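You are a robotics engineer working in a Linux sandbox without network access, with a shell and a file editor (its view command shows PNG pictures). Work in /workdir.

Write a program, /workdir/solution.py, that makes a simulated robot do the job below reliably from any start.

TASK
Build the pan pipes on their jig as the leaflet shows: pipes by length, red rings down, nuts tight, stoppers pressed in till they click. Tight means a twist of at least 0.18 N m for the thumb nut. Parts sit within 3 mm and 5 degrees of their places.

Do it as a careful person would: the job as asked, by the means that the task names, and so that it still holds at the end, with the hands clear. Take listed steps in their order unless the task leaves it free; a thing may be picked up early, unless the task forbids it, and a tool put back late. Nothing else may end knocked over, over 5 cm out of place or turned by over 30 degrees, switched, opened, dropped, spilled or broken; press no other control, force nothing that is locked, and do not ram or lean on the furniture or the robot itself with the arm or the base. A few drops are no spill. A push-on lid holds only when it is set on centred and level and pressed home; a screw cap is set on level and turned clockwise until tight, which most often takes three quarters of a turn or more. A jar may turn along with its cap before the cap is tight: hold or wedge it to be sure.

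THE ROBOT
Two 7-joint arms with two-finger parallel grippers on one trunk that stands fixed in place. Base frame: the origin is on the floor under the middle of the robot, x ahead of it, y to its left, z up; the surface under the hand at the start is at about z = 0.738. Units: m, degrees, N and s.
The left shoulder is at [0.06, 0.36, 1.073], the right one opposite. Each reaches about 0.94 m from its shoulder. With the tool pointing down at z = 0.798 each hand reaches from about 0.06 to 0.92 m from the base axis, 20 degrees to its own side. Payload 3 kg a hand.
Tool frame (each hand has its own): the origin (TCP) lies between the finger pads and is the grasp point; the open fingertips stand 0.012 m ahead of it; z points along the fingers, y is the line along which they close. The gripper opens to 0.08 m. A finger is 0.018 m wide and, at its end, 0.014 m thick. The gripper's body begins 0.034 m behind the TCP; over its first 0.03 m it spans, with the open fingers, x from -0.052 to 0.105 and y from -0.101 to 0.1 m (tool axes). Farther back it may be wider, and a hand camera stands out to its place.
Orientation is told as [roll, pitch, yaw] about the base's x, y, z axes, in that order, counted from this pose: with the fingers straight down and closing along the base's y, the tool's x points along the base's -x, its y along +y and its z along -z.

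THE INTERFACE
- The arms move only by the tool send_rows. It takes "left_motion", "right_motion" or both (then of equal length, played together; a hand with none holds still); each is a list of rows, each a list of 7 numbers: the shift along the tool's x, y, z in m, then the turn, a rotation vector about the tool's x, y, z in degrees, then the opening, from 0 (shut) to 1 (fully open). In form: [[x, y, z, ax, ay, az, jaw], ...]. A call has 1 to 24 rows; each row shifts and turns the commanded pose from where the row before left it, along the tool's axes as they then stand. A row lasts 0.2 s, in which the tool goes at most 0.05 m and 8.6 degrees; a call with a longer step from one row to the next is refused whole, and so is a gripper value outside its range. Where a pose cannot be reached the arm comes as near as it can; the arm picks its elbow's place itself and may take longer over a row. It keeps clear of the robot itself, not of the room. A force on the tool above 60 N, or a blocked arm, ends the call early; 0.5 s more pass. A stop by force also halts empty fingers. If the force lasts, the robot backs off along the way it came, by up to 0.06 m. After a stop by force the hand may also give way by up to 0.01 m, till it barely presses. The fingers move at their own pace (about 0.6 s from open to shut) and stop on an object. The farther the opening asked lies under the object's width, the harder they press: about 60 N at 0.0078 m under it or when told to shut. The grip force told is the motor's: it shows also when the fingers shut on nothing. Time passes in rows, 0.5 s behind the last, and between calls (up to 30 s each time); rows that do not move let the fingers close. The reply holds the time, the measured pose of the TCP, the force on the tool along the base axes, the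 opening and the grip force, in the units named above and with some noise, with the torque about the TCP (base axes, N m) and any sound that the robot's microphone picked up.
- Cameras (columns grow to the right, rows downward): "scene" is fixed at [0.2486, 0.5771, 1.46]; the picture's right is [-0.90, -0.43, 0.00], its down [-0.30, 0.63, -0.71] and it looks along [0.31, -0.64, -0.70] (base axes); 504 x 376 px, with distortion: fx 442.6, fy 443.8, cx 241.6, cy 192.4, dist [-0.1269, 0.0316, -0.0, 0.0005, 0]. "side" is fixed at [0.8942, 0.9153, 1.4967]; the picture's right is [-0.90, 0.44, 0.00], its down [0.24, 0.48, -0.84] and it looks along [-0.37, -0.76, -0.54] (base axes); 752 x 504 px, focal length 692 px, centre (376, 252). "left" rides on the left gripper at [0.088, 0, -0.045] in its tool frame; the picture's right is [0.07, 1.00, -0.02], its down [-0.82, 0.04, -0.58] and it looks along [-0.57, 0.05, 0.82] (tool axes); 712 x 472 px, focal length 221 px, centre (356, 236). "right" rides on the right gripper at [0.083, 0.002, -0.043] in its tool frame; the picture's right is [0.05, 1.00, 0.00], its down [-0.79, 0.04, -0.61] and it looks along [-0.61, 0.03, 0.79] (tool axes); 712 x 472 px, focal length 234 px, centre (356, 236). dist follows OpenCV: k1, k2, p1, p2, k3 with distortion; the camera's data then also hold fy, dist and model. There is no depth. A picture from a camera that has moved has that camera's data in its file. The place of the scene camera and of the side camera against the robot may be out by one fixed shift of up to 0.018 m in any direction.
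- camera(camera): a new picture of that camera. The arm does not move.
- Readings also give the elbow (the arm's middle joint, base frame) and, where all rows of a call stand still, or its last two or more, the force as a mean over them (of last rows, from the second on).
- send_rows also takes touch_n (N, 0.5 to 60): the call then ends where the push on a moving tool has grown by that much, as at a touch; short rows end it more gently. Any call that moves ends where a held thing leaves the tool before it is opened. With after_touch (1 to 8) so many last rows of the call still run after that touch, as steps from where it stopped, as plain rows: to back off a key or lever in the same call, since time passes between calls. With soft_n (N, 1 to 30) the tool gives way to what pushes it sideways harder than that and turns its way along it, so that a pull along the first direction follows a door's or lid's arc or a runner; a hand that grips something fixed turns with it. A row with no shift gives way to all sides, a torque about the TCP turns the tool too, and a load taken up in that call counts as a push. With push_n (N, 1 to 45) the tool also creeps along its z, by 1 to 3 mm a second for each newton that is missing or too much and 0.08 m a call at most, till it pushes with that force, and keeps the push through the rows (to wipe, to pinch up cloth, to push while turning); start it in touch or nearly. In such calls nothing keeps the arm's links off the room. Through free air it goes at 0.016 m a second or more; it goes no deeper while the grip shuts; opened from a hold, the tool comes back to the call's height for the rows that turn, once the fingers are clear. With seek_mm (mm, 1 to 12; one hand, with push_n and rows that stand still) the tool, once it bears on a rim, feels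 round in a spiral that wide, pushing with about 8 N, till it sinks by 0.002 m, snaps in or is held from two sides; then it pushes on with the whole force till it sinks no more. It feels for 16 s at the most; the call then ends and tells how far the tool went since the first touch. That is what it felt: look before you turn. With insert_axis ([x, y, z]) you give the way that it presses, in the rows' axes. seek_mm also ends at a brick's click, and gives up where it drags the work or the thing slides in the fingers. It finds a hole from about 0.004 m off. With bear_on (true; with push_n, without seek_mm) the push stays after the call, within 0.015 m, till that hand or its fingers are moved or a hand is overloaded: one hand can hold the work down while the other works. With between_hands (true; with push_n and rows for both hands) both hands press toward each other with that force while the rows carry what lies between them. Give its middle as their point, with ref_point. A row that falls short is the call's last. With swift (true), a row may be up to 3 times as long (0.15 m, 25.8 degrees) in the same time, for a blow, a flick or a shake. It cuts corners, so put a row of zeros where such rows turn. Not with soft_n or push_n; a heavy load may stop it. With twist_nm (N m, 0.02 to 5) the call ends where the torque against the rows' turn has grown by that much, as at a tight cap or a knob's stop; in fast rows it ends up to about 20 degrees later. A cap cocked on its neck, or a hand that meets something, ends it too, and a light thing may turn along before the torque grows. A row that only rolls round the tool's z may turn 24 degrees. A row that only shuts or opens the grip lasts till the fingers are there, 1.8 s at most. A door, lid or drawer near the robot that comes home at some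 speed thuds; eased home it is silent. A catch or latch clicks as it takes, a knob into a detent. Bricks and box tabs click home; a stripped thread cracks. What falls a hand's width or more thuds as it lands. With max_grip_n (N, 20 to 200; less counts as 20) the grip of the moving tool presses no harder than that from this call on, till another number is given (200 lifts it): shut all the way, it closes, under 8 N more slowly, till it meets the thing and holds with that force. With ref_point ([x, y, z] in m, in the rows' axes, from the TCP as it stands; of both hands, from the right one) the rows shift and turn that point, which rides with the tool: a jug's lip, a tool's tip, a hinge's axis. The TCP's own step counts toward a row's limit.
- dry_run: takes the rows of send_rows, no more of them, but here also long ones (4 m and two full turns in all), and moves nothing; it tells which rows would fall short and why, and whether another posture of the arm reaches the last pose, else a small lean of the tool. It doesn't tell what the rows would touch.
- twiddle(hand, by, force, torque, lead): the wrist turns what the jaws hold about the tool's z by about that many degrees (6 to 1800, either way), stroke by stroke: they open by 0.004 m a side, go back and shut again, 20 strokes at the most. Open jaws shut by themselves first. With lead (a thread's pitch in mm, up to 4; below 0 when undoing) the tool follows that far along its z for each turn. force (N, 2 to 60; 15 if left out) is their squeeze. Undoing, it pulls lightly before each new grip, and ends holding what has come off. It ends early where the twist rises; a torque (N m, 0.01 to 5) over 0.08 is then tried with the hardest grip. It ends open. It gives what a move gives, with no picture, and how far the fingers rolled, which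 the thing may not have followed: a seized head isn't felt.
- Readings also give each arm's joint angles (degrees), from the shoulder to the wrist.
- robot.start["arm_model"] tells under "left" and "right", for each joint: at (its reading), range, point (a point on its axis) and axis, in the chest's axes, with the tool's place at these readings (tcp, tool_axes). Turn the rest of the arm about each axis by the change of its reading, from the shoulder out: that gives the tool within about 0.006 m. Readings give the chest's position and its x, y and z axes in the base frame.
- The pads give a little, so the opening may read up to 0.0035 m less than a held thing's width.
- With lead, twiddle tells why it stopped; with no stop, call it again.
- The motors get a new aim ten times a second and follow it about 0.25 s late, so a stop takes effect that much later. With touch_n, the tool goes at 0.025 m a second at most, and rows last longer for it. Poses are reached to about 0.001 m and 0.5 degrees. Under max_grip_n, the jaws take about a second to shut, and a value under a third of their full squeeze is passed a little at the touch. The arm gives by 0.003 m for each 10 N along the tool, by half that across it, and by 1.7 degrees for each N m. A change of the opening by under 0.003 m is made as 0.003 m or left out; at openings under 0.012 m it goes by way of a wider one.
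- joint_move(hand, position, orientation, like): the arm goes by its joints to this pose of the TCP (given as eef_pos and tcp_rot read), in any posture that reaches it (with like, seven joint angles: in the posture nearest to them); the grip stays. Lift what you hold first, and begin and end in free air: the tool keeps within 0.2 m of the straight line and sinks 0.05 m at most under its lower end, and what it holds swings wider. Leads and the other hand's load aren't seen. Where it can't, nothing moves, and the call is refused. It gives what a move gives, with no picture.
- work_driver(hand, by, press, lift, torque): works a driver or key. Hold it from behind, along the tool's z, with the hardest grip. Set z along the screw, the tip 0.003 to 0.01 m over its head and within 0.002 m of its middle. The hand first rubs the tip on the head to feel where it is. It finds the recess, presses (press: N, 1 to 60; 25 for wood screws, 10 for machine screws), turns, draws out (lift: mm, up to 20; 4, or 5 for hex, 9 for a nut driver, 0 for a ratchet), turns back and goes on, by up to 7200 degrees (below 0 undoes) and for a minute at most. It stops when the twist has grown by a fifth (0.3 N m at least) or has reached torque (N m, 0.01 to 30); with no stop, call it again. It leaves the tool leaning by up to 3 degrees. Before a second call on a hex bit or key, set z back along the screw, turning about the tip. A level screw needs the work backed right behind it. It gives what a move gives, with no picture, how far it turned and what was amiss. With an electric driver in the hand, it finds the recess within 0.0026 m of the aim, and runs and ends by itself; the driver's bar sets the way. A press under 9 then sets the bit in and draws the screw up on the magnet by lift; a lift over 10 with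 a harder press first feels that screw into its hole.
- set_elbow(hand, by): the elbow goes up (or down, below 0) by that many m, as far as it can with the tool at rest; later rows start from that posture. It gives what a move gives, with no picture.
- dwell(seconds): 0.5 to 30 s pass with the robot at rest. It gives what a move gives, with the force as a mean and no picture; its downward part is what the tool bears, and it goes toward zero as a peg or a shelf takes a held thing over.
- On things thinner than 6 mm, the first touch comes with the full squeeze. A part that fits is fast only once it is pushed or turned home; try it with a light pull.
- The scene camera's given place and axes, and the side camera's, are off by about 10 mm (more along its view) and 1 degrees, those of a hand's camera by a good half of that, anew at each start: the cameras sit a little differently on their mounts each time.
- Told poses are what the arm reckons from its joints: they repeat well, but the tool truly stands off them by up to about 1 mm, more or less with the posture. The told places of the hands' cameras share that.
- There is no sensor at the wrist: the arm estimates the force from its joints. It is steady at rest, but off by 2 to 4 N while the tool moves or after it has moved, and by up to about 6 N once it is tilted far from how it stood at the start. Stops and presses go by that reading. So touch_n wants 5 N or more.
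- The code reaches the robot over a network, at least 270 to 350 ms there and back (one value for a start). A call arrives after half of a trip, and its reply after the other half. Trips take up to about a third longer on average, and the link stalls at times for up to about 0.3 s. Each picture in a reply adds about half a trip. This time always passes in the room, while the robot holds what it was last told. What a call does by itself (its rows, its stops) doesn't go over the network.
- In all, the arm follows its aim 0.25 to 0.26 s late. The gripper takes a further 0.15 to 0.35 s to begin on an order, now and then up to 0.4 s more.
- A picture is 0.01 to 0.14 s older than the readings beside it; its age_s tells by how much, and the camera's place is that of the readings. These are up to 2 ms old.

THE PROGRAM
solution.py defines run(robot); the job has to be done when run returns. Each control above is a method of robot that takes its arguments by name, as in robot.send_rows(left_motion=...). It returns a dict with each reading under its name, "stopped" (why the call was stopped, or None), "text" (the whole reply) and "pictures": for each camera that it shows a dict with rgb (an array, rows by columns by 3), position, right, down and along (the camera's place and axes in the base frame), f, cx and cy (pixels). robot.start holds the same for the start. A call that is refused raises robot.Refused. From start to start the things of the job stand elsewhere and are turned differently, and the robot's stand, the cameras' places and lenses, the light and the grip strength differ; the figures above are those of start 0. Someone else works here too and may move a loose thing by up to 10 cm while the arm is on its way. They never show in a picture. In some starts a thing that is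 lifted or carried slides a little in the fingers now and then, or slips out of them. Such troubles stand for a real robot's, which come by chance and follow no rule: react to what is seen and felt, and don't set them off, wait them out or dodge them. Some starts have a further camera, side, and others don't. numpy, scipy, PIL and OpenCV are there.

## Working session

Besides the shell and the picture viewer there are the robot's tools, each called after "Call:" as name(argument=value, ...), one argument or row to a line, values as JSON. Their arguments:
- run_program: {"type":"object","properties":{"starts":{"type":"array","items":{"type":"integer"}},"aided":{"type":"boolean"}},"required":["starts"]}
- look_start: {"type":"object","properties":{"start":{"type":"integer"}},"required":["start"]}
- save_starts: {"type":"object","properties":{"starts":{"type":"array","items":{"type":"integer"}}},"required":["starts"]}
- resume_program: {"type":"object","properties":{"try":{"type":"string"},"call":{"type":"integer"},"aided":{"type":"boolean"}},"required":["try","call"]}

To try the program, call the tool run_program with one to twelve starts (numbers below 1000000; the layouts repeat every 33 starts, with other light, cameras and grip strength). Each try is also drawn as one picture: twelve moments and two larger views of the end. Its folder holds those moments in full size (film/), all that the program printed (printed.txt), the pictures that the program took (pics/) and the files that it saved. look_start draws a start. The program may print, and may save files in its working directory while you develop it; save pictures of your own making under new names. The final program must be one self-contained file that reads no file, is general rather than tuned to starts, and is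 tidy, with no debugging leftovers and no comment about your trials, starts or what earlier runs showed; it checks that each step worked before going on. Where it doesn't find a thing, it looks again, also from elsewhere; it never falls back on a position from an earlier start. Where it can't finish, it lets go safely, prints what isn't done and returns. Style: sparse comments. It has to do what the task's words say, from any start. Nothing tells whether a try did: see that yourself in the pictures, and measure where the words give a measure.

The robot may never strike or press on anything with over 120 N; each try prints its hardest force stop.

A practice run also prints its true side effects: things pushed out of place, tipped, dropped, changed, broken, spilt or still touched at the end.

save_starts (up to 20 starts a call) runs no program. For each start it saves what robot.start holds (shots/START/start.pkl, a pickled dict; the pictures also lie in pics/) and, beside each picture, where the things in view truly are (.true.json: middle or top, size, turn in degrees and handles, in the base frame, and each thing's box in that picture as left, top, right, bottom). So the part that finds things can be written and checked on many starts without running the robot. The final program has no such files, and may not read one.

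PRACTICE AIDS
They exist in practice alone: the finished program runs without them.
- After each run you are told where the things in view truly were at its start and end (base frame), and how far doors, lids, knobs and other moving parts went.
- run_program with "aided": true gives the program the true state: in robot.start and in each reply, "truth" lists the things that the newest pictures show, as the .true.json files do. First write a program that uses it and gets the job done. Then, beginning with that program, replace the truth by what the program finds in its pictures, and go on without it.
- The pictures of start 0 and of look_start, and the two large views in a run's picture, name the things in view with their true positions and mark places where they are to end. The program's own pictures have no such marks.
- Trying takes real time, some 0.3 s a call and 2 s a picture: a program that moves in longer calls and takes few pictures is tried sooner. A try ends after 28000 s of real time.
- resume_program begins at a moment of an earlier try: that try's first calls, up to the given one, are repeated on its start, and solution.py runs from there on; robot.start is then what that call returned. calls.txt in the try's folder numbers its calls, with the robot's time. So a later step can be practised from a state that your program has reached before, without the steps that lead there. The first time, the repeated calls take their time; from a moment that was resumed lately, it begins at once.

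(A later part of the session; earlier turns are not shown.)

View /workdir/pics/m.png

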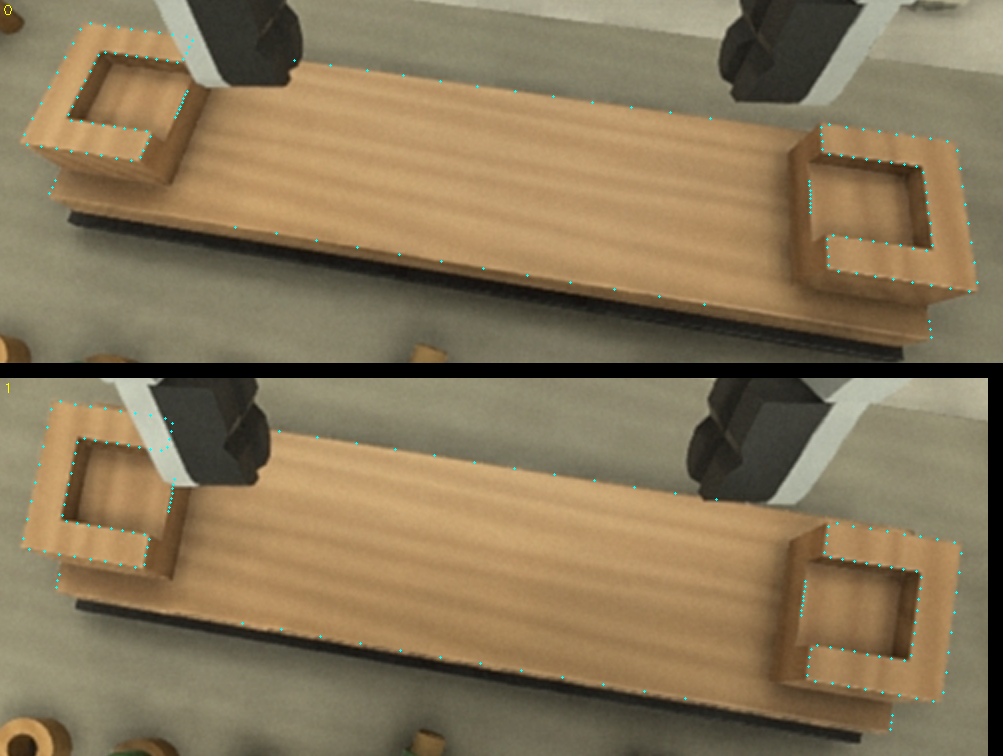

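View /workdir/pics/m2.png

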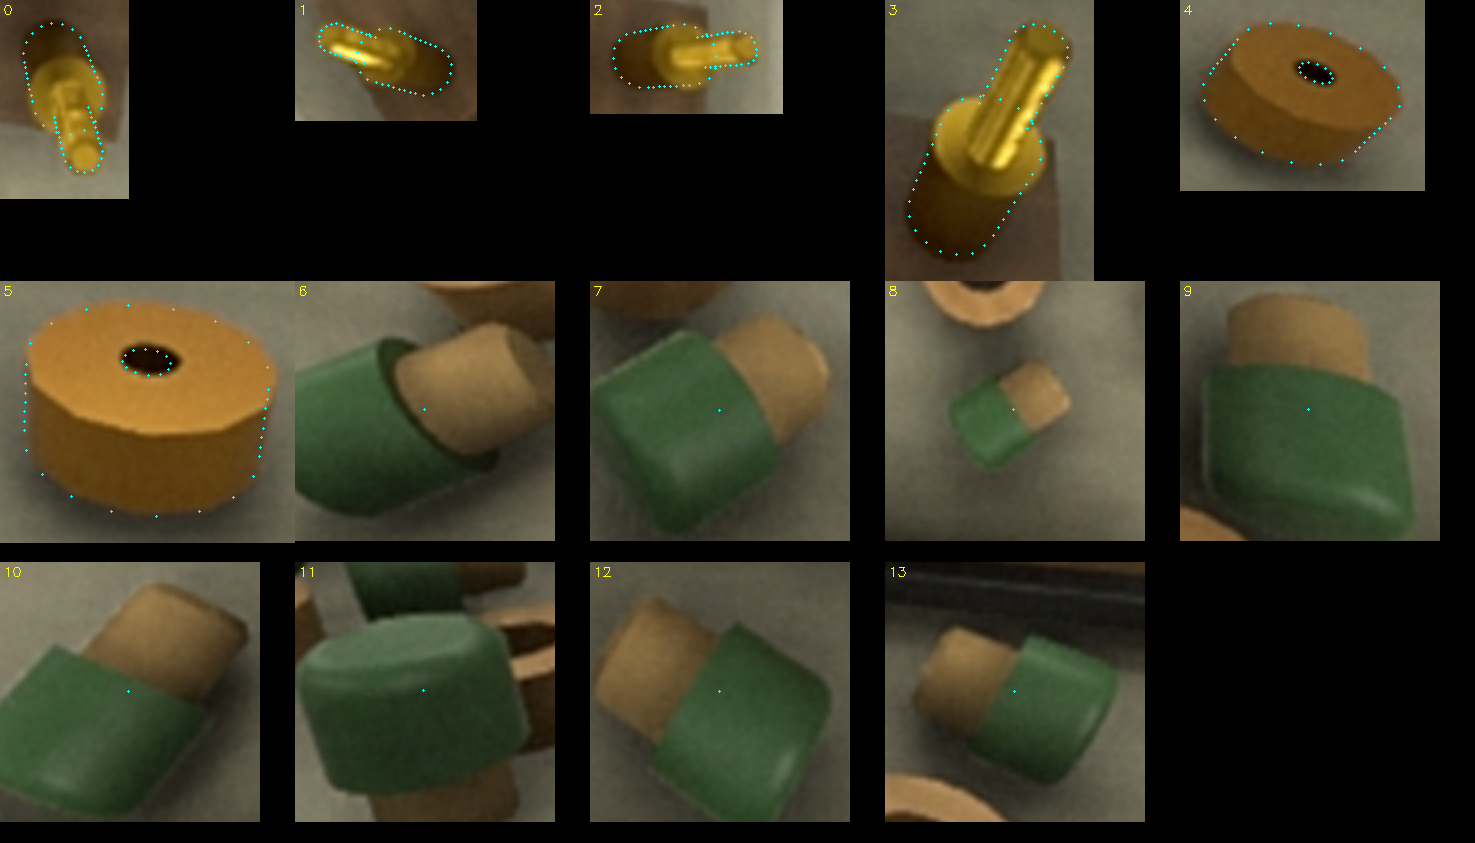

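```bash
cd /workdir
cat > dev/base1.py <<'EOF'
import numpy as np, cv2, pickle, time
from scipy.spatial.transform import Rotation as Rot
np.set_printoptions(precision=2,suppress=True,linewidth=170)
R0=np.diag([-1.,1.,-1.])
def rpy2R(r): return Rot.from_euler('xyz',r,degrees=True).as_matrix()@R0
def log(*a): print(*a,file=open('log.txt','a'))
N=[0]
class Arm:
    def __init__(s,robot,h):
        s.r=robot; s.h=h; s.last=robot.start; s.jaw=min(1,s.last[h+'_finger_gap']/.08) if s.last[h+'_grasp_force']<5 else 0; s.sync()
    def pose(s): return np.array(s.last[s.h+'_eef_pos'],float), rpy2R(s.last[s.h+'_tcp_rot'])
    def sync(s): s.p,s.R=s.pose()
    def show(s,tag=''):
        L=s.last; h=s.h
        ex={k:v for k,v in L.items() if not k.startswith(('left_','right_','chest','left joints','right joints')) and k not in('text','pictures','truth','time','arm_model') and v}
        known=[l for l in L['text'].split('\n') if ':' not in l]
        log(tag,L['time'],np.array(L[h+'_eef_pos'])*1000,L[h+'_tcp_rot'],'F',L[h+'_ft_force'],'T',L[h+'_ft_torque'],'gap',L[h+'_finger_gap'],L[h+'_grasp_force'],ex,known or '')
    def send(s,rows,tag='',**kw):
        s.last=s.r.send_rows(**{s.h+'_motion':[[float(x) for x in r] for r in rows]},**kw)
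        if s.last['stopped'] or 'push_n' in kw or 'soft_n' in kw: s.sync()
        if tag or s.last['stopped']: s.show(tag)
    def go(s,p1=None,R1=None,gap=None,d=None,step=.045,ang=8.,still=0,tag='',**kw):
        p1=s.p+d if d is not None else s.p if p1 is None else np.array(p1,float)
        R1=s.R if R1 is None else np.array(R1,float)
        if R1.shape==(3,): R1=rpy2R(R1)
        if gap is not None: s.jaw=gap/.08
        rv=Rot.from_matrix(s.R.T@R1).as_rotvec()
        n=max(1,int(np.ceil(np.linalg.norm(p1-s.p)/step)),int(np.ceil(np.degrees(np.linalg.norm(rv))/ang)))
        rows=[];Rc=s.R
        for i in range(n):
            rows.append([*(Rc.T@(p1-s.p)/n),*np.degrees(rv/n),s.jaw]); Rc=Rc@Rot.from_rotvec(rv/n).as_matrix()
        rows+=[[0]*6+[s.jaw]]*still
        s.p,s.R=p1,R1
        for i in range(0,len(rows),24):
            s.send(rows[i:i+24],tag,**kw)
            if s.last['stopped']: break
    def fine(s,p,R,tag=''):
        s.go(p,R,still=3); s.sync(); s.go(p,R,still=2,tag=tag)
    def call(s,name,**kw):
        s.last=getattr(s.r,name)(**kw); s.sync(); s.show(name)
    def pic(s,tag='',c=None):
        c=c or s.h; r=s.r.camera(camera=c); P=dict(r['pictures'][c]); P['readings']={k:v for k,v in s.last.items() if k not in('pictures','arm_model')}; P['truth']=r.get('truth')
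        pickle.dump(P,open(f'p{N[0]:03d}_{c}_{tag}.pkl','wb')); N[0]+=1
        return P
    def true(s,name,tag=''):
        th=s.pic(tag)['truth']; th=th['things'] if isinstance(th,dict) else th
        t=min([t for t in th if name in t['name']],key=lambda t:np.linalg.norm(np.array(t['centre'])[:2]-s.p[:2]),default=None)
        log('  TRUE',t and (t['name'],t['centre'],t['yaw'],t['tilt'],t['foot_top_z'],{k:v for k,v in t.items() if k not in('name','centre','yaw','tilt','foot_top_z','box','size')}))
EOF
cat dev/base1.py > solution.py; cat >> solution.py <<'EOF'
def run(robot):
    L=Arm(robot,'left'); R=Arm(robot,'right')
    R.go([.45,-.42,1.1],[0,0,83])
    L.go([.4524,.1596,1.0],[0,0,-97.3],tag='arrive')
    for i in range(3): L.go(tag='settle')
    L.go([.4524,.1596,.80],gap=.045,still=3,tag='above'); L.pic('pre')
    L.go([.4524,.1596,.764],step=.02,still=2,tag='down')
    L.go(gap=0,tag='grip',max_grip_n=50); L.true('post','held')
    L.go(d=[0,0,.07],step=.02,still=2,tag='lift'); L.true('post','held')
    L.fine([.6036,-.0246,.81],[0,0,-97.22],tag='over'); L.true('post','held')
    L.go(d=[0,0,-.03],step=.002,touch_n=7,tag='touch'); L.true('post','held')
    L.go(still=5,push_n=10,tag='push'); L.true('post','held')
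    L.go(gap=.045,tag='open'); L.go(d=[0,0,.1],still=3,tag='up'); L.true('post','placed')
    L.go([.45,.2,1.05]); L.go([.45,.42,1.1])
    R.go([.406,-.1487,.9],[0,0,85.5],gap=.045); R.fine([.406,-.1487,.80],[0,0,85.5],tag='above'); R.pic('pre')
    R.go([.406,-.1487,.764],step=.02,still=2,tag='down')
    R.go(gap=0,tag='grip',max_grip_n=50)
    R.go(d=[0,0,.10],step=.02,still=2,tag='lift'); R.true('plain','held')
    R.go([.55,-.02,.87],[0,0,82.78],still=3); R.pic('side')
    R.fine([.6032,-.0241,.85],[0,0,82.78],tag='over'); R.true('plain','held')
    R.go(d=[0,0,-.04],step=.002,touch_n=7,tag='touch'); R.true('plain','held')
    R.go(still=5,push_n=10,seek_mm=3,tag='seek'); R.true('plain','held')
    log(R.last['text'])
    R.go(gap=.045,tag='open'); R.go(d=[0,0,.1],still=3,tag='up'); R.true('plain','placed')
EOF
```

```text
(no output)
```

Call:
run_program(
  starts=[0],
  aided=true,
)

```text
start 0: the program ran to its end; ended at 78 s after 44 calls; force stops 0; side effects: none; picture: runs/006_start0/film.png
truly, at the start (base frame, m): post band middle [0.452, 0.16, 0.783], turned 83.0 degrees; plain band middle [0.407, -0.149, 0.761], turned 86.0 degrees; cane pipe middle [0.69, 0.218, 0.846], turned -179.0 degrees; cane pipe middle [0.613, 0.229, 0.835], turned 91.0 degrees; cane pipe middle [0.605, -0.264, 0.827], turned -84.0 degrees; cane pipe middle [0.528, -0.355, 0.814], turned -63.0 degrees; cane pipe middle [0.631, -0.323, 0.807], turned 33.0 degrees; cane pipe middle [0.552, -0.254, 0.797], turned -51.0 degrees; cane pipe middle [0.685, 0.29, 0.792], turned 55.0 degrees; cane pipe middle [0.587, 0.266, 0.787], turned 37.0 degrees; thumb nut middle [0.527, 0.287, 0.754], turned 36.0 degrees; thumb nut middle [0.46, -0.266, 0.754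], turned 145.0 degrees; pipe stopper middle [0.494, 0.166, 0.756], turned 89.0 degrees; pipe stopper middle [0.519, 0.104, 0.759], turned 110.0 degrees; pipe stopper middle [0.484, 0.051, 0.756], turned -161.0 degrees; pipe stopper middle [0.529, -0.008, 0.756], turned 90.0 degrees
truly, at the end (base frame, m): post band middle [0.602, -0.024, 0.807], turned 83.0 degrees; plain band middle [0.602, -0.024, 0.817], turned 83.0 degrees; cane pipe middle [0.69, 0.218, 0.846], turned -179.0 degrees; cane pipe middle [0.613, 0.229, 0.835], turned 91.0 degrees; cane pipe middle [0.605, -0.264, 0.827], turned -84.0 degrees; cane pipe middle [0.528, -0.355, 0.814], turned -63.0 degrees; cane pipe middle [0.631, -0.323, 0.807], turned 33.0 degrees; cane pipe middle [0.552, -0.254, 0.797], turned -51.0 degrees; cane pipe middle [0.685, 0.29, 0.792], turned 55.0 degrees; cane pipe middle [0.587, 0.266, 0.787], turned 37.0 degrees; thumb nut middle [0.527, 0.287, 0.754], turned 36.0 degrees; thumb nut middle [0.46, -0.266, 0.754], turned 145.0 degrees; pipe stopper middle [0.501, 0.18, 0.756], turned 74.0 degrees; pipe stopper middle [0.519, 0.104, 0.759], turned 110.0 degrees; pipe stopper middle [0.484, 0.051, 0.756], turned -161.0 degrees; pipe stopper middle [0.529, -0.008, 0.756], turned 90.0 degrees
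```

```bash
cd /workdir; d=$(ls -dt runs/* | head -1); echo $d; cat $d/log.txt; tail -2 $d/calls.txt
```

```text
runs/006_start0
arrive 6.4 [452.1 159.5 999.2] [0.3, 0.1, -97.4] F [2.6, 1.1, -0.3] T [0.01, 0.22, -0.03] gap 0.08 0.1 {} 
settle 7.4 [452.4 159.7 999.1] [0.2, 0.0, -97.1] F [2.7, 1.1, -0.2] T [0.02, 0.24, -0.03] gap 0.08 0.1 {} 
settle 8.5 [452.4 159.7 999.2] [0.2, 0.0, -97.1] F [2.6, 1.1, -0.2] T [0.03, 0.21, -0.01] gap 0.08 0.0 {} 
settle 9.6 [452.4 159.7 999.1] [0.2, 0.0, -97.1] F [2.6, 1.1, -0.2] T [0.0, 0.21, -0.04] gap 0.08 0.1 {} 
above 12.1 [452.2 159.3 799.1] [0.2, 0.0, -97.1] F [2.6, 1.0, -0.8] T [0.02, 0.25, -0.04] gap 0.045 0.1 {} 
down 14.2 [453.5 155.4 770.1] [1.5, -0.1, -97.9] F [-1.9, -7.7, 14.5] T [-0.04, -0.38, -0.26] gap 0.0449 0.0 {} 
grip 15.9 [452.3 159.8 763.4] [0.1, -0.1, -97.3] F [1.6, -1.2, -1.1] T [0.24, 0.18, 0.09] gap 0.0277 48.9 {} 
  TRUE ('post band', [0.452, 0.16, 0.783], 83.0, 0, [0.755, 0.81], {})
lift 18.4 [452.4 160.4 833.5] [0.1, -0.1, -97.3] F [1.1, -0.2, -2.9] T [0.01, 0.12, 0.01] gap 0.0277 48.0 {} 
  TRUE ('post band', [0.453, 0.161, 0.853], 83.0, 0, [0.825, 0.88], {})
over 23.0 [603.9 -25.1 809.6] [0.1, -0.1, -97.3] F [0.9, 1.4, -2.3] T [-0.05, 0.06, -0.03] gap 0.0277 48.6 {} 
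  TRUE ('post band', [0.604, -0.024, 0.829], 83.0, 0, [0.802, 0.856], {})
touch 27.5 [604.4 -24.9 787.9] [0.1, -0.1, -97.3] F [0.8, -0.2, -1.9] T [-0.09, 0.22, 0.12] gap 0.0277 48.0 {'stopped': "stopped in row 15 (left hand): the force on the tool changed by as much as was asked; the commanded pose now lies on the row's line, as far along as the tool got", 'stopped in row 15 (left hand)': "the force on the tool changed by as much as was asked; the commanded pose now lies on the row's line, as far along as the tool got"} 
  TRUE ('post band', [0.605, -0.024, 0.807], 83.0, 0, [0.78, 0.834], {})
push 30.0 [604.5 -25.2 787.9] [0.2, -0.1, -97.2] F [2.3, -0.3, 7.6] T [0.37, 0.28, 0.16] gap 0.0277 48.5 {} 
  TRUE ('post band', [0.605, -0.025, 0.807], 83.0, 0, [0.78, 0.834], {})
open 32.8 [604.4 -25.3 787.9] [0.1, 0.0, -97.2] F [1.7, -0.6, -2.1] T [0.1, 0.22, -0.05] gap 0.0447 0.0 {} 
up 34.8 [604.  -25.3 881.5] [0.0, 0.1, -97.2] F [1.3, -0.9, -2.3] T [0.1, 0.21, -0.02] gap 0.0447 0.1 {} 
  TRUE ('post band', [0.605, -0.025, 0.807], 83.0, 0, [0.78, 0.834], {})
above 46.6 [ 406.6 -148.4  800.3] [-0.1, -0.2, 85.4] F [-0.8, -2.5, -0.1] T [0.31, 0.07, 0.17] gap 0.045 0.0 {} 
down 48.8 [ 405.7 -148.4  764.3] [-0.1, -0.2, 85.4] F [-0.7, -1.2, 0.1] T [0.16, -0.01, 0.18] gap 0.045 0.0 {} 
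grip 50.7 [ 405.7 -148.4  764.5] [0.1, -0.2, 85.4] F [-1.0, -0.9, 0.0] T [0.11, 0.05, 0.16] gap 0.0273 46.5 {} 
lift 52.9 [ 406.5 -148.4  864.1] [0.1, -0.1, 85.4] F [0.0, -0.8, -1.5] T [0.18, 0.19, 0.04] gap 0.0273 46.9 {} 
  TRUE ('plain band', [0.407, -0.149, 0.861], 86.0, 0, [0.855, 0.866], {})
over 59.6 [604.  -24.2 850.6] [0.1, 0.0, 82.8] F [-0.3, -1.9, -1.0] T [0.14, 0.07, 0.04] gap 0.0273 47.7 {} 
  TRUE ('plain band', [0.604, -0.025, 0.847], 83.0, 0, [0.841, 0.853], {})
touch 64.8 [604.2 -24.  820.7] [0.1, -0.2, 82.8] F [0.3, -1.6, 1.3] T [0.3, 0.18, 0.03] gap 0.0273 47.1 {'stopped': "stopped in row 19 (right hand): the force on the tool changed by as much as was asked; the commanded pose now lies on the row's line, as far along as the tool got", 'stopped in row 19 (right hand)': "the force on the tool changed by as much as was asked; the commanded pose now lies on the row's line, as far along as the tool got"} 
  TRUE ('plain band', [0.605, -0.025, 0.817], 83.0, 0, [0.812, 0.823], {})
seek 73.9 [600.8 -22.9 820.7] [-0.4, 0.1, 82.7] F [1.1, -1.6, 0.0] T [0.17, 0.07, -0.14] gap 0.0273 47.2 {'stopped': 'stopped in row 6 (right hand): it sank and bears again, or is held from two sides; the commanded pose is now the measured one', 'the right tool went since the first touch': [-0.0036, 0.0009, 0.0001], 'stopped in row 6 (right hand)': 'it sank and bears again, or is held from two sides; the commanded pose is now the measured one'} 
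  TRUE ('plain band', [0.601, -0.024, 0.817], 83.0, 0, [0.812, 0.823], {})
time: 73.9
left_eef_pos: [0.4503, 0.4185, 1.0958]
left_tcp_rot: [0.0, 0.1, -97.2]
left_ft_force: [1.4, -1.6, -1.8]
left_mean force: [1.2, -1.55, -1.67]
left_ft_torque: [0.25, 0.16, -0.01]
left_finger_gap: 0.0447
left_grasp_force: 0.0
left_joint angles: [5.1, -28.8, -12.2, 143.1, -6.5, 65.3, -100.1]
left_elbow: [-0.02, 0.3849, 1.389]
right_eef_pos: [0.6008, -0.0229, 0.8207]
right_tcp_rot: [-0.4, 0.1, 82.7]
right_ft_force: [1.1, -1.6, 0.0]
right_mean force: [0.62, -0.67, 7.02]
right_ft_torque: [0.17, 0.07, -0.14]
right_finger_gap: 0.0273
right_grasp_force: 47.2
right_joint angles: [29.6, 35.4, 2.4, 107.4, -2.9, 37.0, -48.8]
right_elbow: [0.2759, -0.2331, 1.2829]
right joints allow a turn about the tool's z of: [200.0, -190.0]
the right tool went since the first touch: [-0.0036, 0.0009, 0.0001]
chest position: [0.0002, -0.0001, 1.0731]
chest axes: [[1.0, 0.0001, -0.0001], [-0.0001, 1.0, 0.0], [0.0001, 0.0, 1.0]]
stopped in row 6 (right hand): it sank and bears again, or is held from two sides; the commanded pose is now the measured one
open 75.8 [600.8 -22.9 820.7] [-0.4, 0.1, 82.7] F [0.5, -1.7, 0.4] T [0.21, 0.09, -0.08] gap 0.0452 0.0 {} 
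up 77.8 [600.6 -23.6 921.2] [-0.4, 0.1, 82.7] F [0.5, -2.2, -0.2] T [0.19, 0.23, -0.02] gap 0.0452 0.0 {} 
  TRUE ('plain band', [0.602, -0.024, 0.817], 83.0, 0, [0.812, 0.823], {})
43 77.8 s send_rows
44 78.2 s camera
```

```bash
cd /workdir
sed -i "s/'chest','left joints','right joints'))/'chest','left joints','right joints','stopped in'))/" dev/base1.py
cat dev/base1.py > solution.py; cat >> solution.py <<'EOF'
def run(robot):
    robot.start.update(robot.dwell(seconds=.5))
    L=Arm(robot,'left'); R=Arm(robot,'right')
    R.go([.4595,-.2657,.92],[0,0,0],gap=.036); R.fine([.4595,-.2657,.79],[0,0,0],tag='above'); R.true('nut','pre')
    R.go([.4595,-.2657,.745],step=.002,touch_n=6,tag='matTouch')
    R.go(d=[0,0,.002],still=2,tag='up2')
    R.go(gap=0,tag='grip',max_grip_n=30); R.true('nut','held')
    R.go(d=[0,0,.12],still=2,tag='lift'); R.true('nut','held')
    R.go([.53,-.1,.88],[0,0,83])
    R.go([.53,-.1,.88],[0,0,-7])
    R.fine([.5858,-.1507,.855],[0,0,-45],tag='over'); R.true('nut','held')
    R.go(d=[0,0,-.025],step=.0015,touch_n=6,tag='touch'); R.true('nut','held')
    R.call('twiddle',hand='right',by=60,lead=1.0,torque=.22); log(R.last['text']); R.true('nut','tw')
    R.call('twiddle',hand='right',by=360,lead=1.0,torque=.22); R.true('nut','tw')
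    for i in range(3):
        R.call('twiddle',hand='right',by=1080,lead=1.0,torque=.22); R.true('nut','tw')
        if R.last['stopped']: break
    log(R.last['text'])
    R.go(gap=.045,tag='open'); R.go(d=[0,0,.12],still=3,tag='up'); R.true('nut','placed')
EOF
```

```text
(no output)
```

Call:
resume_program(
  try="006_start0",
  call=43,
  aided=true,
)

```text
start 0: the program ran to its end; ended at 292 s after 29 calls; force stops 0; side effects: none; picture: runs/007_start0/film.png
truly, at the start (base frame, m): post band middle [0.452, 0.16, 0.783], turned 83.0 degrees; plain band middle [0.407, -0.149, 0.761], turned 86.0 degrees; cane pipe middle [0.69, 0.218, 0.846], turned -179.0 degrees; cane pipe middle [0.613, 0.229, 0.835], turned 91.0 degrees; cane pipe middle [0.605, -0.264, 0.827], turned -84.0 degrees; cane pipe middle [0.528, -0.355, 0.814], turned -63.0 degrees; cane pipe middle [0.631, -0.323, 0.807], turned 33.0 degrees; cane pipe middle [0.552, -0.254, 0.797], turned -51.0 degrees; cane pipe middle [0.685, 0.29, 0.792], turned 55.0 degrees; cane pipe middle [0.587, 0.266, 0.787], turned 37.0 degrees; thumb nut middle [0.527, 0.287, 0.754], turned 36.0 degrees; thumb nut middle [0.46, -0.266, 0.754], turned 145.0 degrees; pipe stopper middle [0.494, 0.166, 0.756], turned 89.0 degrees; pipe stopper middle [0.519, 0.104, 0.759], turned 110.0 degrees; pipe stopper middle [0.484, 0.051, 0.756], turned -161.0 degrees; pipe stopper middle [0.529, -0.008, 0.756], turned 90.0 degrees
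truly, at the end (base frame, m): post band middle [0.602, -0.025, 0.807], turned 83.0 degrees; plain band middle [0.602, -0.025, 0.817], turned 83.0 degrees; cane pipe middle [0.69, 0.218, 0.846], turned -179.0 degrees; cane pipe middle [0.613, 0.229, 0.835], turned 91.0 degrees; cane pipe middle [0.605, -0.264, 0.827], turned -84.0 degrees; cane pipe middle [0.528, -0.355, 0.814], turned -63.0 degrees; cane pipe middle [0.631, -0.323, 0.807], turned 33.0 degrees; cane pipe middle [0.552, -0.254, 0.797], turned -51.0 degrees; cane pipe middle [0.685, 0.29, 0.792], turned 55.0 degrees; cane pipe middle [0.587, 0.266, 0.787], turned 37.0 degrees; thumb nut middle [0.527, 0.287, 0.754], turned 36.0 degrees; thumb nut middle [0.586, -0.152, 0.829], turned -180.0 degrees; pipe stopper middle [0.501, 0.18, 0.756], turned 74.0 degrees; pipe stopper middle [0.519, 0.104, 0.759], turned 110.0 degrees; pipe stopper middle [0.484, 0.051, 0.756], turned -161.0 degrees; pipe stopper middle [0.529, -0.008, 0.756], turned 90.0 degrees
```

```bash
cd /workdir; d=$(ls -dt runs/* | head -1); echo $d; grep -v -E '^(left_|chest)' $d/log.txt; tail -2 $d/calls.txt
```

```text
runs/007_start0
above 85.7 [ 459.6 -266.3  790.3] [0.0, 0.0, 0.0] F [0.2, -0.7, -1.0] T [0.19, 0.16, 0.0] gap 0.0356 0.0 {} 
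  TRUE ('thumb nut', [0.46, -0.266, 0.754], 145.0, 0, [0.748, 0.76], {})
matTouch 90.5 [ 459.8 -266.   760.1] [0.0, 0.0, 0.0] F [-0.1, -1.2, -0.3] T [0.16, 0.13, 0.18] gap 0.0356 0.0 {'stopped': "stopped in row 17 (right hand): the force on the tool changed by as much as was asked; the commanded pose now lies on the row's line, as far along as the tool got"} 
up2 92.0 [ 459.8 -265.7  762.2] [0.0, 0.0, 0.0] F [-0.1, -0.8, 0.2] T [0.12, 0.08, -0.03] gap 0.0356 0.0 {} 
grip 93.8 [ 459.9 -265.8  762.1] [0.0, 0.0, 0.0] F [-0.1, -0.7, 0.2] T [0.13, 0.07, -0.02] gap 0.0231 28.3 {} 
  TRUE ('thumb nut', [0.46, -0.266, 0.754], 145.0, 0, [0.748, 0.76], {})
lift 96.2 [ 459.4 -266.1  881.5] [0.0, 0.0, 0.0] F [-0.2, -0.2, -1.8] T [0.04, 0.03, -0.07] gap 0.0231 28.6 {} 
  TRUE ('thumb nut', [0.459, -0.266, 0.874], 145.0, 0, [0.868, 0.88], {})
over 107.2 [ 586.  -150.7  854.8] [-0.3, 0.2, -45.1] F [-0.3, -1.4, -1.5] T [0.19, 0.14, 0.03] gap 0.0231 28.6 {} 
  TRUE ('thumb nut', [0.586, -0.151, 0.847], 100.0, 0, [0.841, 0.853], {})
touch 110.7 [ 586.4 -150.7  842.6] [-0.2, 0.2, -45.1] F [0.1, -0.1, 1.7] T [0.16, 0.07, 0.2] gap 0.0231 28.4 {'stopped': "stopped in row 10 (right hand): the force on the tool changed by as much as was asked; the commanded pose now lies on the row's line, as far along as the tool got"} 
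  TRUE ('thumb nut', [0.586, -0.151, 0.834], 100.0, 0, [0.828, 0.84], {})
twiddle 117.6 [ 586.  -150.6  842.6] [-0.1, 0.1, -104.6] F [-0.7, -1.0, -0.5] T [0.04, 0.05, 0.04] gap 0.0373 0.2 {'fingers rolled': 60.0, 'strokes': 1} 
time: 117.6
right_eef_pos: [0.586, -0.1506, 0.8426]
right_tcp_rot: [-0.1, 0.1, -104.6]
right_ft_force: [-0.7, -1.0, -0.5]
right_mean force: [-0.79, -1.09, -0.28]
right_ft_torque: [0.04, 0.05, 0.04]
right_finger_gap: 0.0373
right_grasp_force: 0.2
right_joint angles: [45.7, 25.9, -23.3, 123.3, 18.4, 34.0, 113.7]
right_elbow: [0.228, -0.235, 1.3242]
fingers rolled: 60.0
strokes: 1
  TRUE ('thumb nut', [0.586, -0.151, 0.834], 41.0, 0, [0.828, 0.84], {})
twiddle 148.4 [ 586.7 -151.1  841.7] [0.0, 0.3, -105.2] F [-0.8, -0.5, -0.1] T [0.09, 0.08, 0.14] gap 0.0372 0.1 {'fingers rolled': 360.0, 'strokes': 3} 
  TRUE ('thumb nut', [0.587, -0.151, 0.833], 41.0, 0, [0.827, 0.839], {})
twiddle 214.2 [ 586.  -151.2  840.7] [0.5, 0.7, -116.4] F [0.8, -0.7, 0.5] T [0.02, 0.06, -0.05] gap 0.0371 0.0 {'fingers rolled': 910.0, 'strokes': 6} 
  TRUE ('thumb nut', [0.586, -0.152, 0.831], -147.0, 0, [0.825, 0.837], {})
twiddle 287.2 [ 585.4 -152.7  839.3] [-0.7, -0.9, 67.7] F [0.1, -0.4, -0.3] T [-0.08, 0.18, 0.1] gap 0.0361 0.0 {'stopped': 'the twist at the wrist rose to the torque asked for', 'fingers rolled': 764.0, 'strokes': 7} 
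  TRUE ('thumb nut', [0.586, -0.152, 0.829], -180.0, 0, [0.823, 0.835], {})
time: 287.2
right_eef_pos: [0.5854, -0.1527, 0.8393]
right_tcp_rot: [-0.7, -0.9, 67.7]
right_ft_force: [0.1, -0.4, -0.3]
right_mean force: [0.2, -0.45, -0.32]
right_ft_torque: [-0.08, 0.18, 0.1]
right_finger_gap: 0.0361
right_grasp_force: 0.0
right_joint angles: [17.4, 23.7, 3.9, 124.9, -2.8, 30.3, -44.3]
right_elbow: [0.251, -0.294, 1.3293]
fingers rolled: 764.0
strokes: 7
stopped: the twist at the wrist rose to the torque asked for
open 288.9 [ 585.4 -152.7  839.4] [-0.7, -0.9, 67.7] F [0.1, -0.5, -0.2] T [-0.08, 0.19, 0.1] gap 0.0452 0.1 {} 
up 290.9 [ 584.9 -152.1  959. ] [-0.7, -0.9, 67.7] F [-0.5, -0.8, 0.9] T [0.24, 0.11, -0.09] gap 0.0452 0.1 {} 
  TRUE ('thumb nut', [0.586, -0.152, 0.829], -180.0, 0, [0.823, 0.835], {})
71 290.9 s send_rows
72 291.2 s camera
```

```bash
cd /workdir
sed -i "s/known=\[l for l/ex={k:(v[:70] if isinstance(v,str) else v) for k,v in ex.items()}; known=[l for l/" dev/base1.py
cat dev/base1.py > solution.py; cat >> solution.py <<'EOF'
def run(robot):
    robot.start.update(robot.dwell(seconds=.5))
    L=Arm(robot,'left'); R=Arm(robot,'right')
    def roll(a,n=1,still=1,**kw):
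        R.send([[0,0,0,0,0,a,R.jaw]]*n+[[0]*6+[R.jaw]]*still,**kw); R.sync()
        log('roll',a*n,R.last['right_tcp_rot'][2],R.last['right_ft_torque'][2],[ (k,v) for k,v in R.last.items() if 'sound' in k or 'hear' in k])
    for a in (-10,-10,2,2,2,10,-2,-2,-2): roll(a)
    roll(2,10,twist_nm=.1)
    R.go(gap=0,max_grip_n=60,tag='grip')
    for i in range(8): roll(4)
    R.true('nut')
    R.go(gap=.04,tag='open'); R.go(d=[0,0,.16],still=3,tag='up'); R.true('plain')
    # pipe 3 (158) -> hole 2
    u=np.array([np.cos(np.radians(82.75)),np.sin(np.radians(82.75)),0]); c=np.array([.602,-.0247,0])
    R.go([.605,-.264,1.0],[0,0,83],gap=.03); R.fine([.605,-.264,.925],[0,0,83],tag='above'); R.pic('pre')
    R.go([.605,-.264,.900],step=.015,still=2,tag='down'); R.go(gap=0,max_grip_n=25,tag='grip'); R.true('cane','held')
    R.go(d=[0,0,.14],still=2); R.true('cane','held')
    h=c+u*.02255*1.5
    R.go([.54,-.2,1.04]); R.go(h+[0,0,1.04]); R.fine(h+[0,0,.985],[0,0,83],tag='over'); R.true('cane','held')
    R.go(d=[0,0,-.072],step=.003,touch_n=6,tag='touch'); R.true('cane','held')
    R.go(gap=.03,tag='open'); R.go(d=[0,0,.06],still=3); R.true('cane','placed')
    # upright stopper in its ring
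    R.go([.519,.104,.98],[0,0,20]); R.fine([.519,.1042,.795],[0,0,20],tag='above'); R.pic('pre')
    R.go([.519,.1042,.771],step=.012,still=2,tag='down'); R.go(gap=0,max_grip_n=40,tag='grip'); R.true('stopper','held')
    R.go(d=[0,0,.21],still=2); R.true('stopper','held')
    R.go(h+[0,0,.98],[0,0,83]); R.fine(h+[0,0,.955],[0,0,83],tag='over'); R.true('stopper','held')
    R.go(d=[0,0,-.02],step=.001,touch_n=6,tag='touch'); R.true('stopper','held'); R.true('cane')
    for f in (8,15,25,35,45):
        R.go(still=8,push_n=f,tag='push%d'%f); R.true('stopper','held')
    R.go(gap=.03,tag='open'); R.go(d=[0,0,.06],still=3); R.true('stopper','placed'); R.true('cane')
    # tallest pipe stood on the mat
    R.go([.45,-.4,1.1])
    L.go([.69,.218,1.05],[0,0,0],gap=.03); L.fine([.69,.218,.965],[0,0,0],tag='above')
    L.go([.69,.218,.935],step=.015,still=2,tag='down'); L.go(gap=0,max_grip_n=25,tag='grip'); L.true('cane','held')
    L.go(d=[0,0,.2],still=2); L.go([.45,.1,1.135],[0,0,-40]); L.go([.45,.1,.945],still=3,tag='over'); L.true('cane','held')
    L.go(d=[0,0,-.02],step=.001,touch_n=5,tag='touch'); L.go(gap=.03,tag='open'); L.go(d=[0,0,.06],step=.01,still=3); L.true('cane','placed')
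EOF
grep -n twiddle runs/007_start0/calls.txt
```

```text
62:62 117.6 s twiddle
64:64 148.4 s twiddle
66:66 214.2 s twiddle
68:68 287.2 s twiddle
```

Call:
resume_program(
  try="007_start0",
  call=69,
  aided=true,
)

```text
start 0: the program ran to its end; ended at 425 s after 88 calls; force stops 0; side effects: none; picture: runs/008_start0/film.png
truly, at the start (base frame, m): post band middle [0.452, 0.16, 0.783], turned 83.0 degrees; plain band middle [0.407, -0.149, 0.761], turned 86.0 degrees; cane pipe middle [0.69, 0.218, 0.846], turned -179.0 degrees; cane pipe middle [0.613, 0.229, 0.835], turned 91.0 degrees; cane pipe middle [0.605, -0.264, 0.827], turned -84.0 degrees; cane pipe middle [0.528, -0.355, 0.814], turned -63.0 degrees; cane pipe middle [0.631, -0.323, 0.807], turned 33.0 degrees; cane pipe middle [0.552, -0.254, 0.797], turned -51.0 degrees; cane pipe middle [0.685, 0.29, 0.792], turned 55.0 degrees; cane pipe middle [0.587, 0.266, 0.787], turned 37.0 degrees; thumb nut middle [0.527, 0.287, 0.754], turned 36.0 degrees; thumb nut middle [0.46, -0.266, 0.754], turned 145.0 degrees; pipe stopper middle [0.494, 0.166, 0.756], turned 89.0 degrees; pipe stopper middle [0.519, 0.104, 0.759], turned 110.0 degrees; pipe stopper middle [0.484, 0.051, 0.756], turned -161.0 degrees; pipe stopper middle [0.529, -0.008, 0.756], turned 90.0 degrees
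truly, at the end (base frame, m): post band middle [0.603, -0.024, 0.807], turned 83.0 degrees; plain band middle [0.603, -0.024, 0.817], turned 83.0 degrees; cane pipe middle [0.451, 0.099, 0.846], turned 140.0 degrees; cane pipe middle [0.613, 0.229, 0.835], turned 91.0 degrees; cane pipe middle [0.608, 0.009, 0.847], turned -84.0 degrees; cane pipe middle [0.528, -0.355, 0.814], turned -63.0 degrees; cane pipe middle [0.631, -0.323, 0.807], turned 33.0 degrees; cane pipe middle [0.552, -0.254, 0.797], turned -51.0 degrees; cane pipe middle [0.685, 0.29, 0.792], turned 55.0 degrees; cane pipe middle [0.587, 0.266, 0.787], turned 37.0 degrees; thumb nut middle [0.527, 0.287, 0.754], turned 36.0 degrees; thumb nut middle [0.587, -0.151, 0.829], turned 156.0 degrees; pipe stopper middle [0.501, 0.18, 0.756], turned 74.0 degrees; pipe stopper middle [0.608, 0.009, 0.928], turned 173.0 degrees; pipe stopper middle [0.484, 0.051, 0.756], turned -161.0 degrees; pipe stopper middle [0.529, -0.008, 0.756], turned 90.0 degrees
```

```bash
cd /workdir; d=$(ls -dt runs/* | head -1); echo $d; grep -v -E '^(left_|chest)' $d/log.txt; tail -2 $d/calls.txt
```

```text
runs/008_start0
roll -10 77.7 0.05 []
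roll -10 88.1 -0.08 []
roll 2 85.8 -0.05 []
roll 2 83.8 -0.03 []
roll 2 82.0 -0.02 []
roll 10 71.7 -0.04 []
roll -2 74.0 0.07 []
roll -2 75.7 0.12 []
roll -2 77.9 0.0 []
 301.6 [ 585.9 -152.8  839.7] [-0.8, -0.9, 74.4] F [-0.7, -0.5, -0.4] T [-0.03, -0.03, 0.02] gap 0.0361 0.0 {'stopped': 'stopped in row 4 (right hand): the torque grew by the amount asked; th'} 
roll 20 74.4 0.02 []
grip 303.1 [ 585.9 -152.8  839.6] [-0.8, -0.9, 74.4] F [-0.6, -0.6, -0.5] T [-0.05, -0.04, 0.0] gap 0.0222 60.3 {} 
roll 4 70.6 0.16 []
roll 4 66.7 0.2 []
roll 4 62.9 0.46 []
roll 4 59.2 0.4 []
roll 4 55.1 0.37 []
roll 4 51.1 0.48 []
roll 4 47.1 0.56 []
roll 4 43.4 0.5 []
  TRUE ('thumb nut', [0.586, -0.152, 0.829], 156.0, 0, [0.823, 0.835], {})
open 315.0 [ 585.4 -152.6  839.7] [-0.1, -1.0, 42.5] F [-0.1, -1.5, -0.7] T [0.15, 0.07, -0.02] gap 0.0396 0.1 {} 
up 317.3 [ 585.4 -152.8  999.7] [-0.1, -1.0, 42.5] F [-0.5, -0.6, 1.3] T [0.1, 0.01, 0.02] gap 0.0396 0.1 {} 
  TRUE ('plain band', [0.603, -0.025, 0.817], 83.0, 0, [0.812, 0.823], {})
above 322.9 [ 605.3 -264.1  925.6] [0.3, 0.2, 83.0] F [-0.5, -1.1, 0.5] T [0.14, -0.03, -0.07] gap 0.0296 0.2 {} 
down 325.1 [ 605.4 -264.2  900.2] [0.2, 0.2, 83.0] F [0.1, -1.2, 1.8] T [0.16, 0.17, 0.26] gap 0.0296 0.1 {} 
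grip 327.1 [ 605.4 -264.2  900.3] [0.2, 0.2, 83.0] F [0.1, -1.2, 1.8] T [0.16, 0.16, 0.25] gap 0.0163 23.8 {} 
  TRUE ('cane pipe', [0.605, -0.264, 0.827], -84.0, 0, [0.748, 0.906], {})
  TRUE ('cane pipe', [0.605, -0.264, 0.967], -84.0, 0, [0.888, 1.046], {})
over 336.8 [606.2   8.1 985. ] [0.0, 0.1, 83.0] F [-0.2, -0.6, 0.9] T [0.19, 0.13, 0.07] gap 0.0163 23.1 {} 
  TRUE ('cane pipe', [0.606, 0.008, 0.911], -84.0, 0, [0.833, 0.99], {})
touch 343.0 [606.7   8.5 920.8] [0.0, 0.1, 83.0] F [0.1, -1.3, 1.3] T [0.06, 0.07, 0.17] gap 0.0163 23.1 {'stopped': 'stopped in row 24 (right hand): the force on the tool changed by as mu'} 
  TRUE ('cane pipe', [0.607, 0.008, 0.847], -84.0, 0, [0.769, 0.926], {})
open 344.9 [606.7   8.6 920.8] [0.0, 0.1, 83.0] F [0.1, -1.3, 0.9] T [0.07, 0.06, 0.16] gap 0.0303 0.1 {} 
  TRUE ('cane pipe', [0.606, 0.008, 0.847], -84.0, 0, [0.769, 0.926], {})
above 353.8 [518.8 104.1 795. ] [0.2, 0.0, 19.9] F [1.1, -0.4, 0.0] T [0.1, 0.3, 0.0] gap 0.0303 0.0 {} 
down 356.1 [518.8 104.  770.6] [0.2, 0.0, 19.9] F [-1.0, -1.4, 0.6] T [0.21, 0.03, 0.24] gap 0.0303 0.0 {} 
grip 358.0 [518.7 104.3 770.8] [0.2, 0.0, 19.9] F [-1.1, -1.9, 1.1] T [0.23, 0.05, 0.15] gap 0.0148 37.7 {} 
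  TRUE ('pipe stopper', [0.519, 0.104, 0.759], 110.0, 0, [0.748, 0.77], {})
  TRUE ('pipe stopper', [0.519, 0.104, 0.969], 110.0, 0, [0.958, 0.98], {})
over 366.9 [606.1   8.8 954.8] [0.1, 0.1, 83.1] F [-0.7, -1.1, 0.5] T [0.03, 0.1, 0.05] gap 0.0148 37.3 {} 
  TRUE ('pipe stopper', [0.606, 0.008, 0.943], 173.0, 0, [0.932, 0.954], {})
touch 372.2 [606.6   9.4 940.5] [0.0, 0.0, 83.1] F [0.3, -1.9, 1.7] T [0.1, 0.16, 0.17] gap 0.0148 37.4 {'stopped': 'stopped in row 20 (right hand): the force on the tool changed by as mu'} 
  TRUE ('pipe stopper', [0.607, 0.009, 0.929], 173.0, 0, [0.918, 0.94], {})
  TRUE ('cane pipe', [0.607, 0.008, 0.847], -84.0, 0, [0.769, 0.926], {})
push8 376.1 [606.5   9.5 940.3] [-0.2, -0.1, 83.1] F [0.1, -1.4, 7.7] T [0.05, 0.13, 0.11] gap 0.0148 37.8 {} 
  TRUE ('pipe stopper', [0.607, 0.009, 0.929], 173.0, 0, [0.918, 0.939], {})
push15 379.2 [607.4  10.3 939.2] [-0.2, -0.2, 83.1] F [-1.5, -1.8, 14.7] T [0.03, 0.11, 0.05] gap 0.0148 37.7 {'heard': 'snap'} 
  TRUE ('pipe stopper', [0.608, 0.01, 0.928], 173.0, 0, [0.917, 0.938], {})
push25 382.4 [608.   11.2 938.9] [-0.6, -0.4, 83.1] F [-1.4, -2.4, 25.2] T [0.17, -0.04, 0.0] gap 0.0148 37.7 {} 
  TRUE ('pipe stopper', [0.609, 0.011, 0.927], 173.0, 0, [0.917, 0.938], {})
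push35 385.5 [609.1  12.2 938.3] [-0.8, -0.8, 83.1] F [-0.9, -2.5, 34.6] T [0.32, 0.06, -0.01] gap 0.0148 38.2 {} 
  TRUE ('pipe stopper', [0.61, 0.012, 0.927], 173.0, 1, [0.916, 0.938], {})
push45 388.7 [609.9  13.  938.1] [-1.0, -1.0, 83.2] F [-0.7, -2.0, 45.0] T [0.23, 0.22, 0.01] gap 0.015 38.3 {} 
  TRUE ('pipe stopper', [0.61, 0.013, 0.928], 173.0, 2, [0.916, 0.939], {})
open 391.5 [609.8  13.1 938.1] [-0.8, -0.9, 83.2] F [-0.9, -1.2, -0.2] T [0.06, 0.08, 0.15] gap 0.0299 0.2 {} 
  TRUE ('pipe stopper', [0.608, 0.009, 0.928], 173.0, 0, [0.917, 0.938], {})
  TRUE ('cane pipe', [0.608, 0.009, 0.847], -84.0, 0, [0.769, 0.926], {})
above 404.8 [690.7 217.6 965.6] [-0.1, 0.0, 0.0] F [0.3, 0.4, -2.0] T [0.03, 0.05, 0.07] gap 0.0296 0.1 {} 
down 406.5 [690.2 217.8 935.2] [-0.1, 0.0, 0.0] F [1.2, 0.5, -0.7] T [0.02, 0.02, 0.08] gap 0.0296 0.1 {} 
grip 408.5 [690.1 218.1 935.4] [0.1, 0.1, 0.0] F [1.5, 0.3, -1.2] T [0.14, 0.13, 0.04] gap 0.0161 24.0 {} 
  TRUE ('cane pipe', [0.69, 0.218, 0.846], -179.0, 0, [0.748, 0.945], {})
over 416.6 [450.3  98.9 944.4] [0.1, -0.1, -40.0] F [1.0, 0.9, -2.0] T [-0.07, 0.0, -0.04] gap 0.0161 23.8 {} 
  TRUE ('cane pipe', [0.451, 0.099, 0.856], 141.0, 0, [0.757, 0.954], {})
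touch 420.5 [450.8  98.8 935.1] [0.1, -0.1, -40.0] F [0.9, 1.2, -2.0] T [-0.03, -0.01, 0.01] gap 0.0161 23.0 {'stopped': 'stopped in row 13 (left hand): the force on the tool changed by as muc'} 
open 421.9 [450.8  98.8 935.1] [0.1, -0.1, -40.0] F [0.9, 1.1, -2.0] T [-0.04, -0.02, 0.02] gap 0.0302 0.1 {} 
  TRUE ('cane pipe', [0.451, 0.098, 0.846], 140.0, 0, [0.748, 0.945], {})
156 424.8 s send_rows
157 425.1 s camera
```

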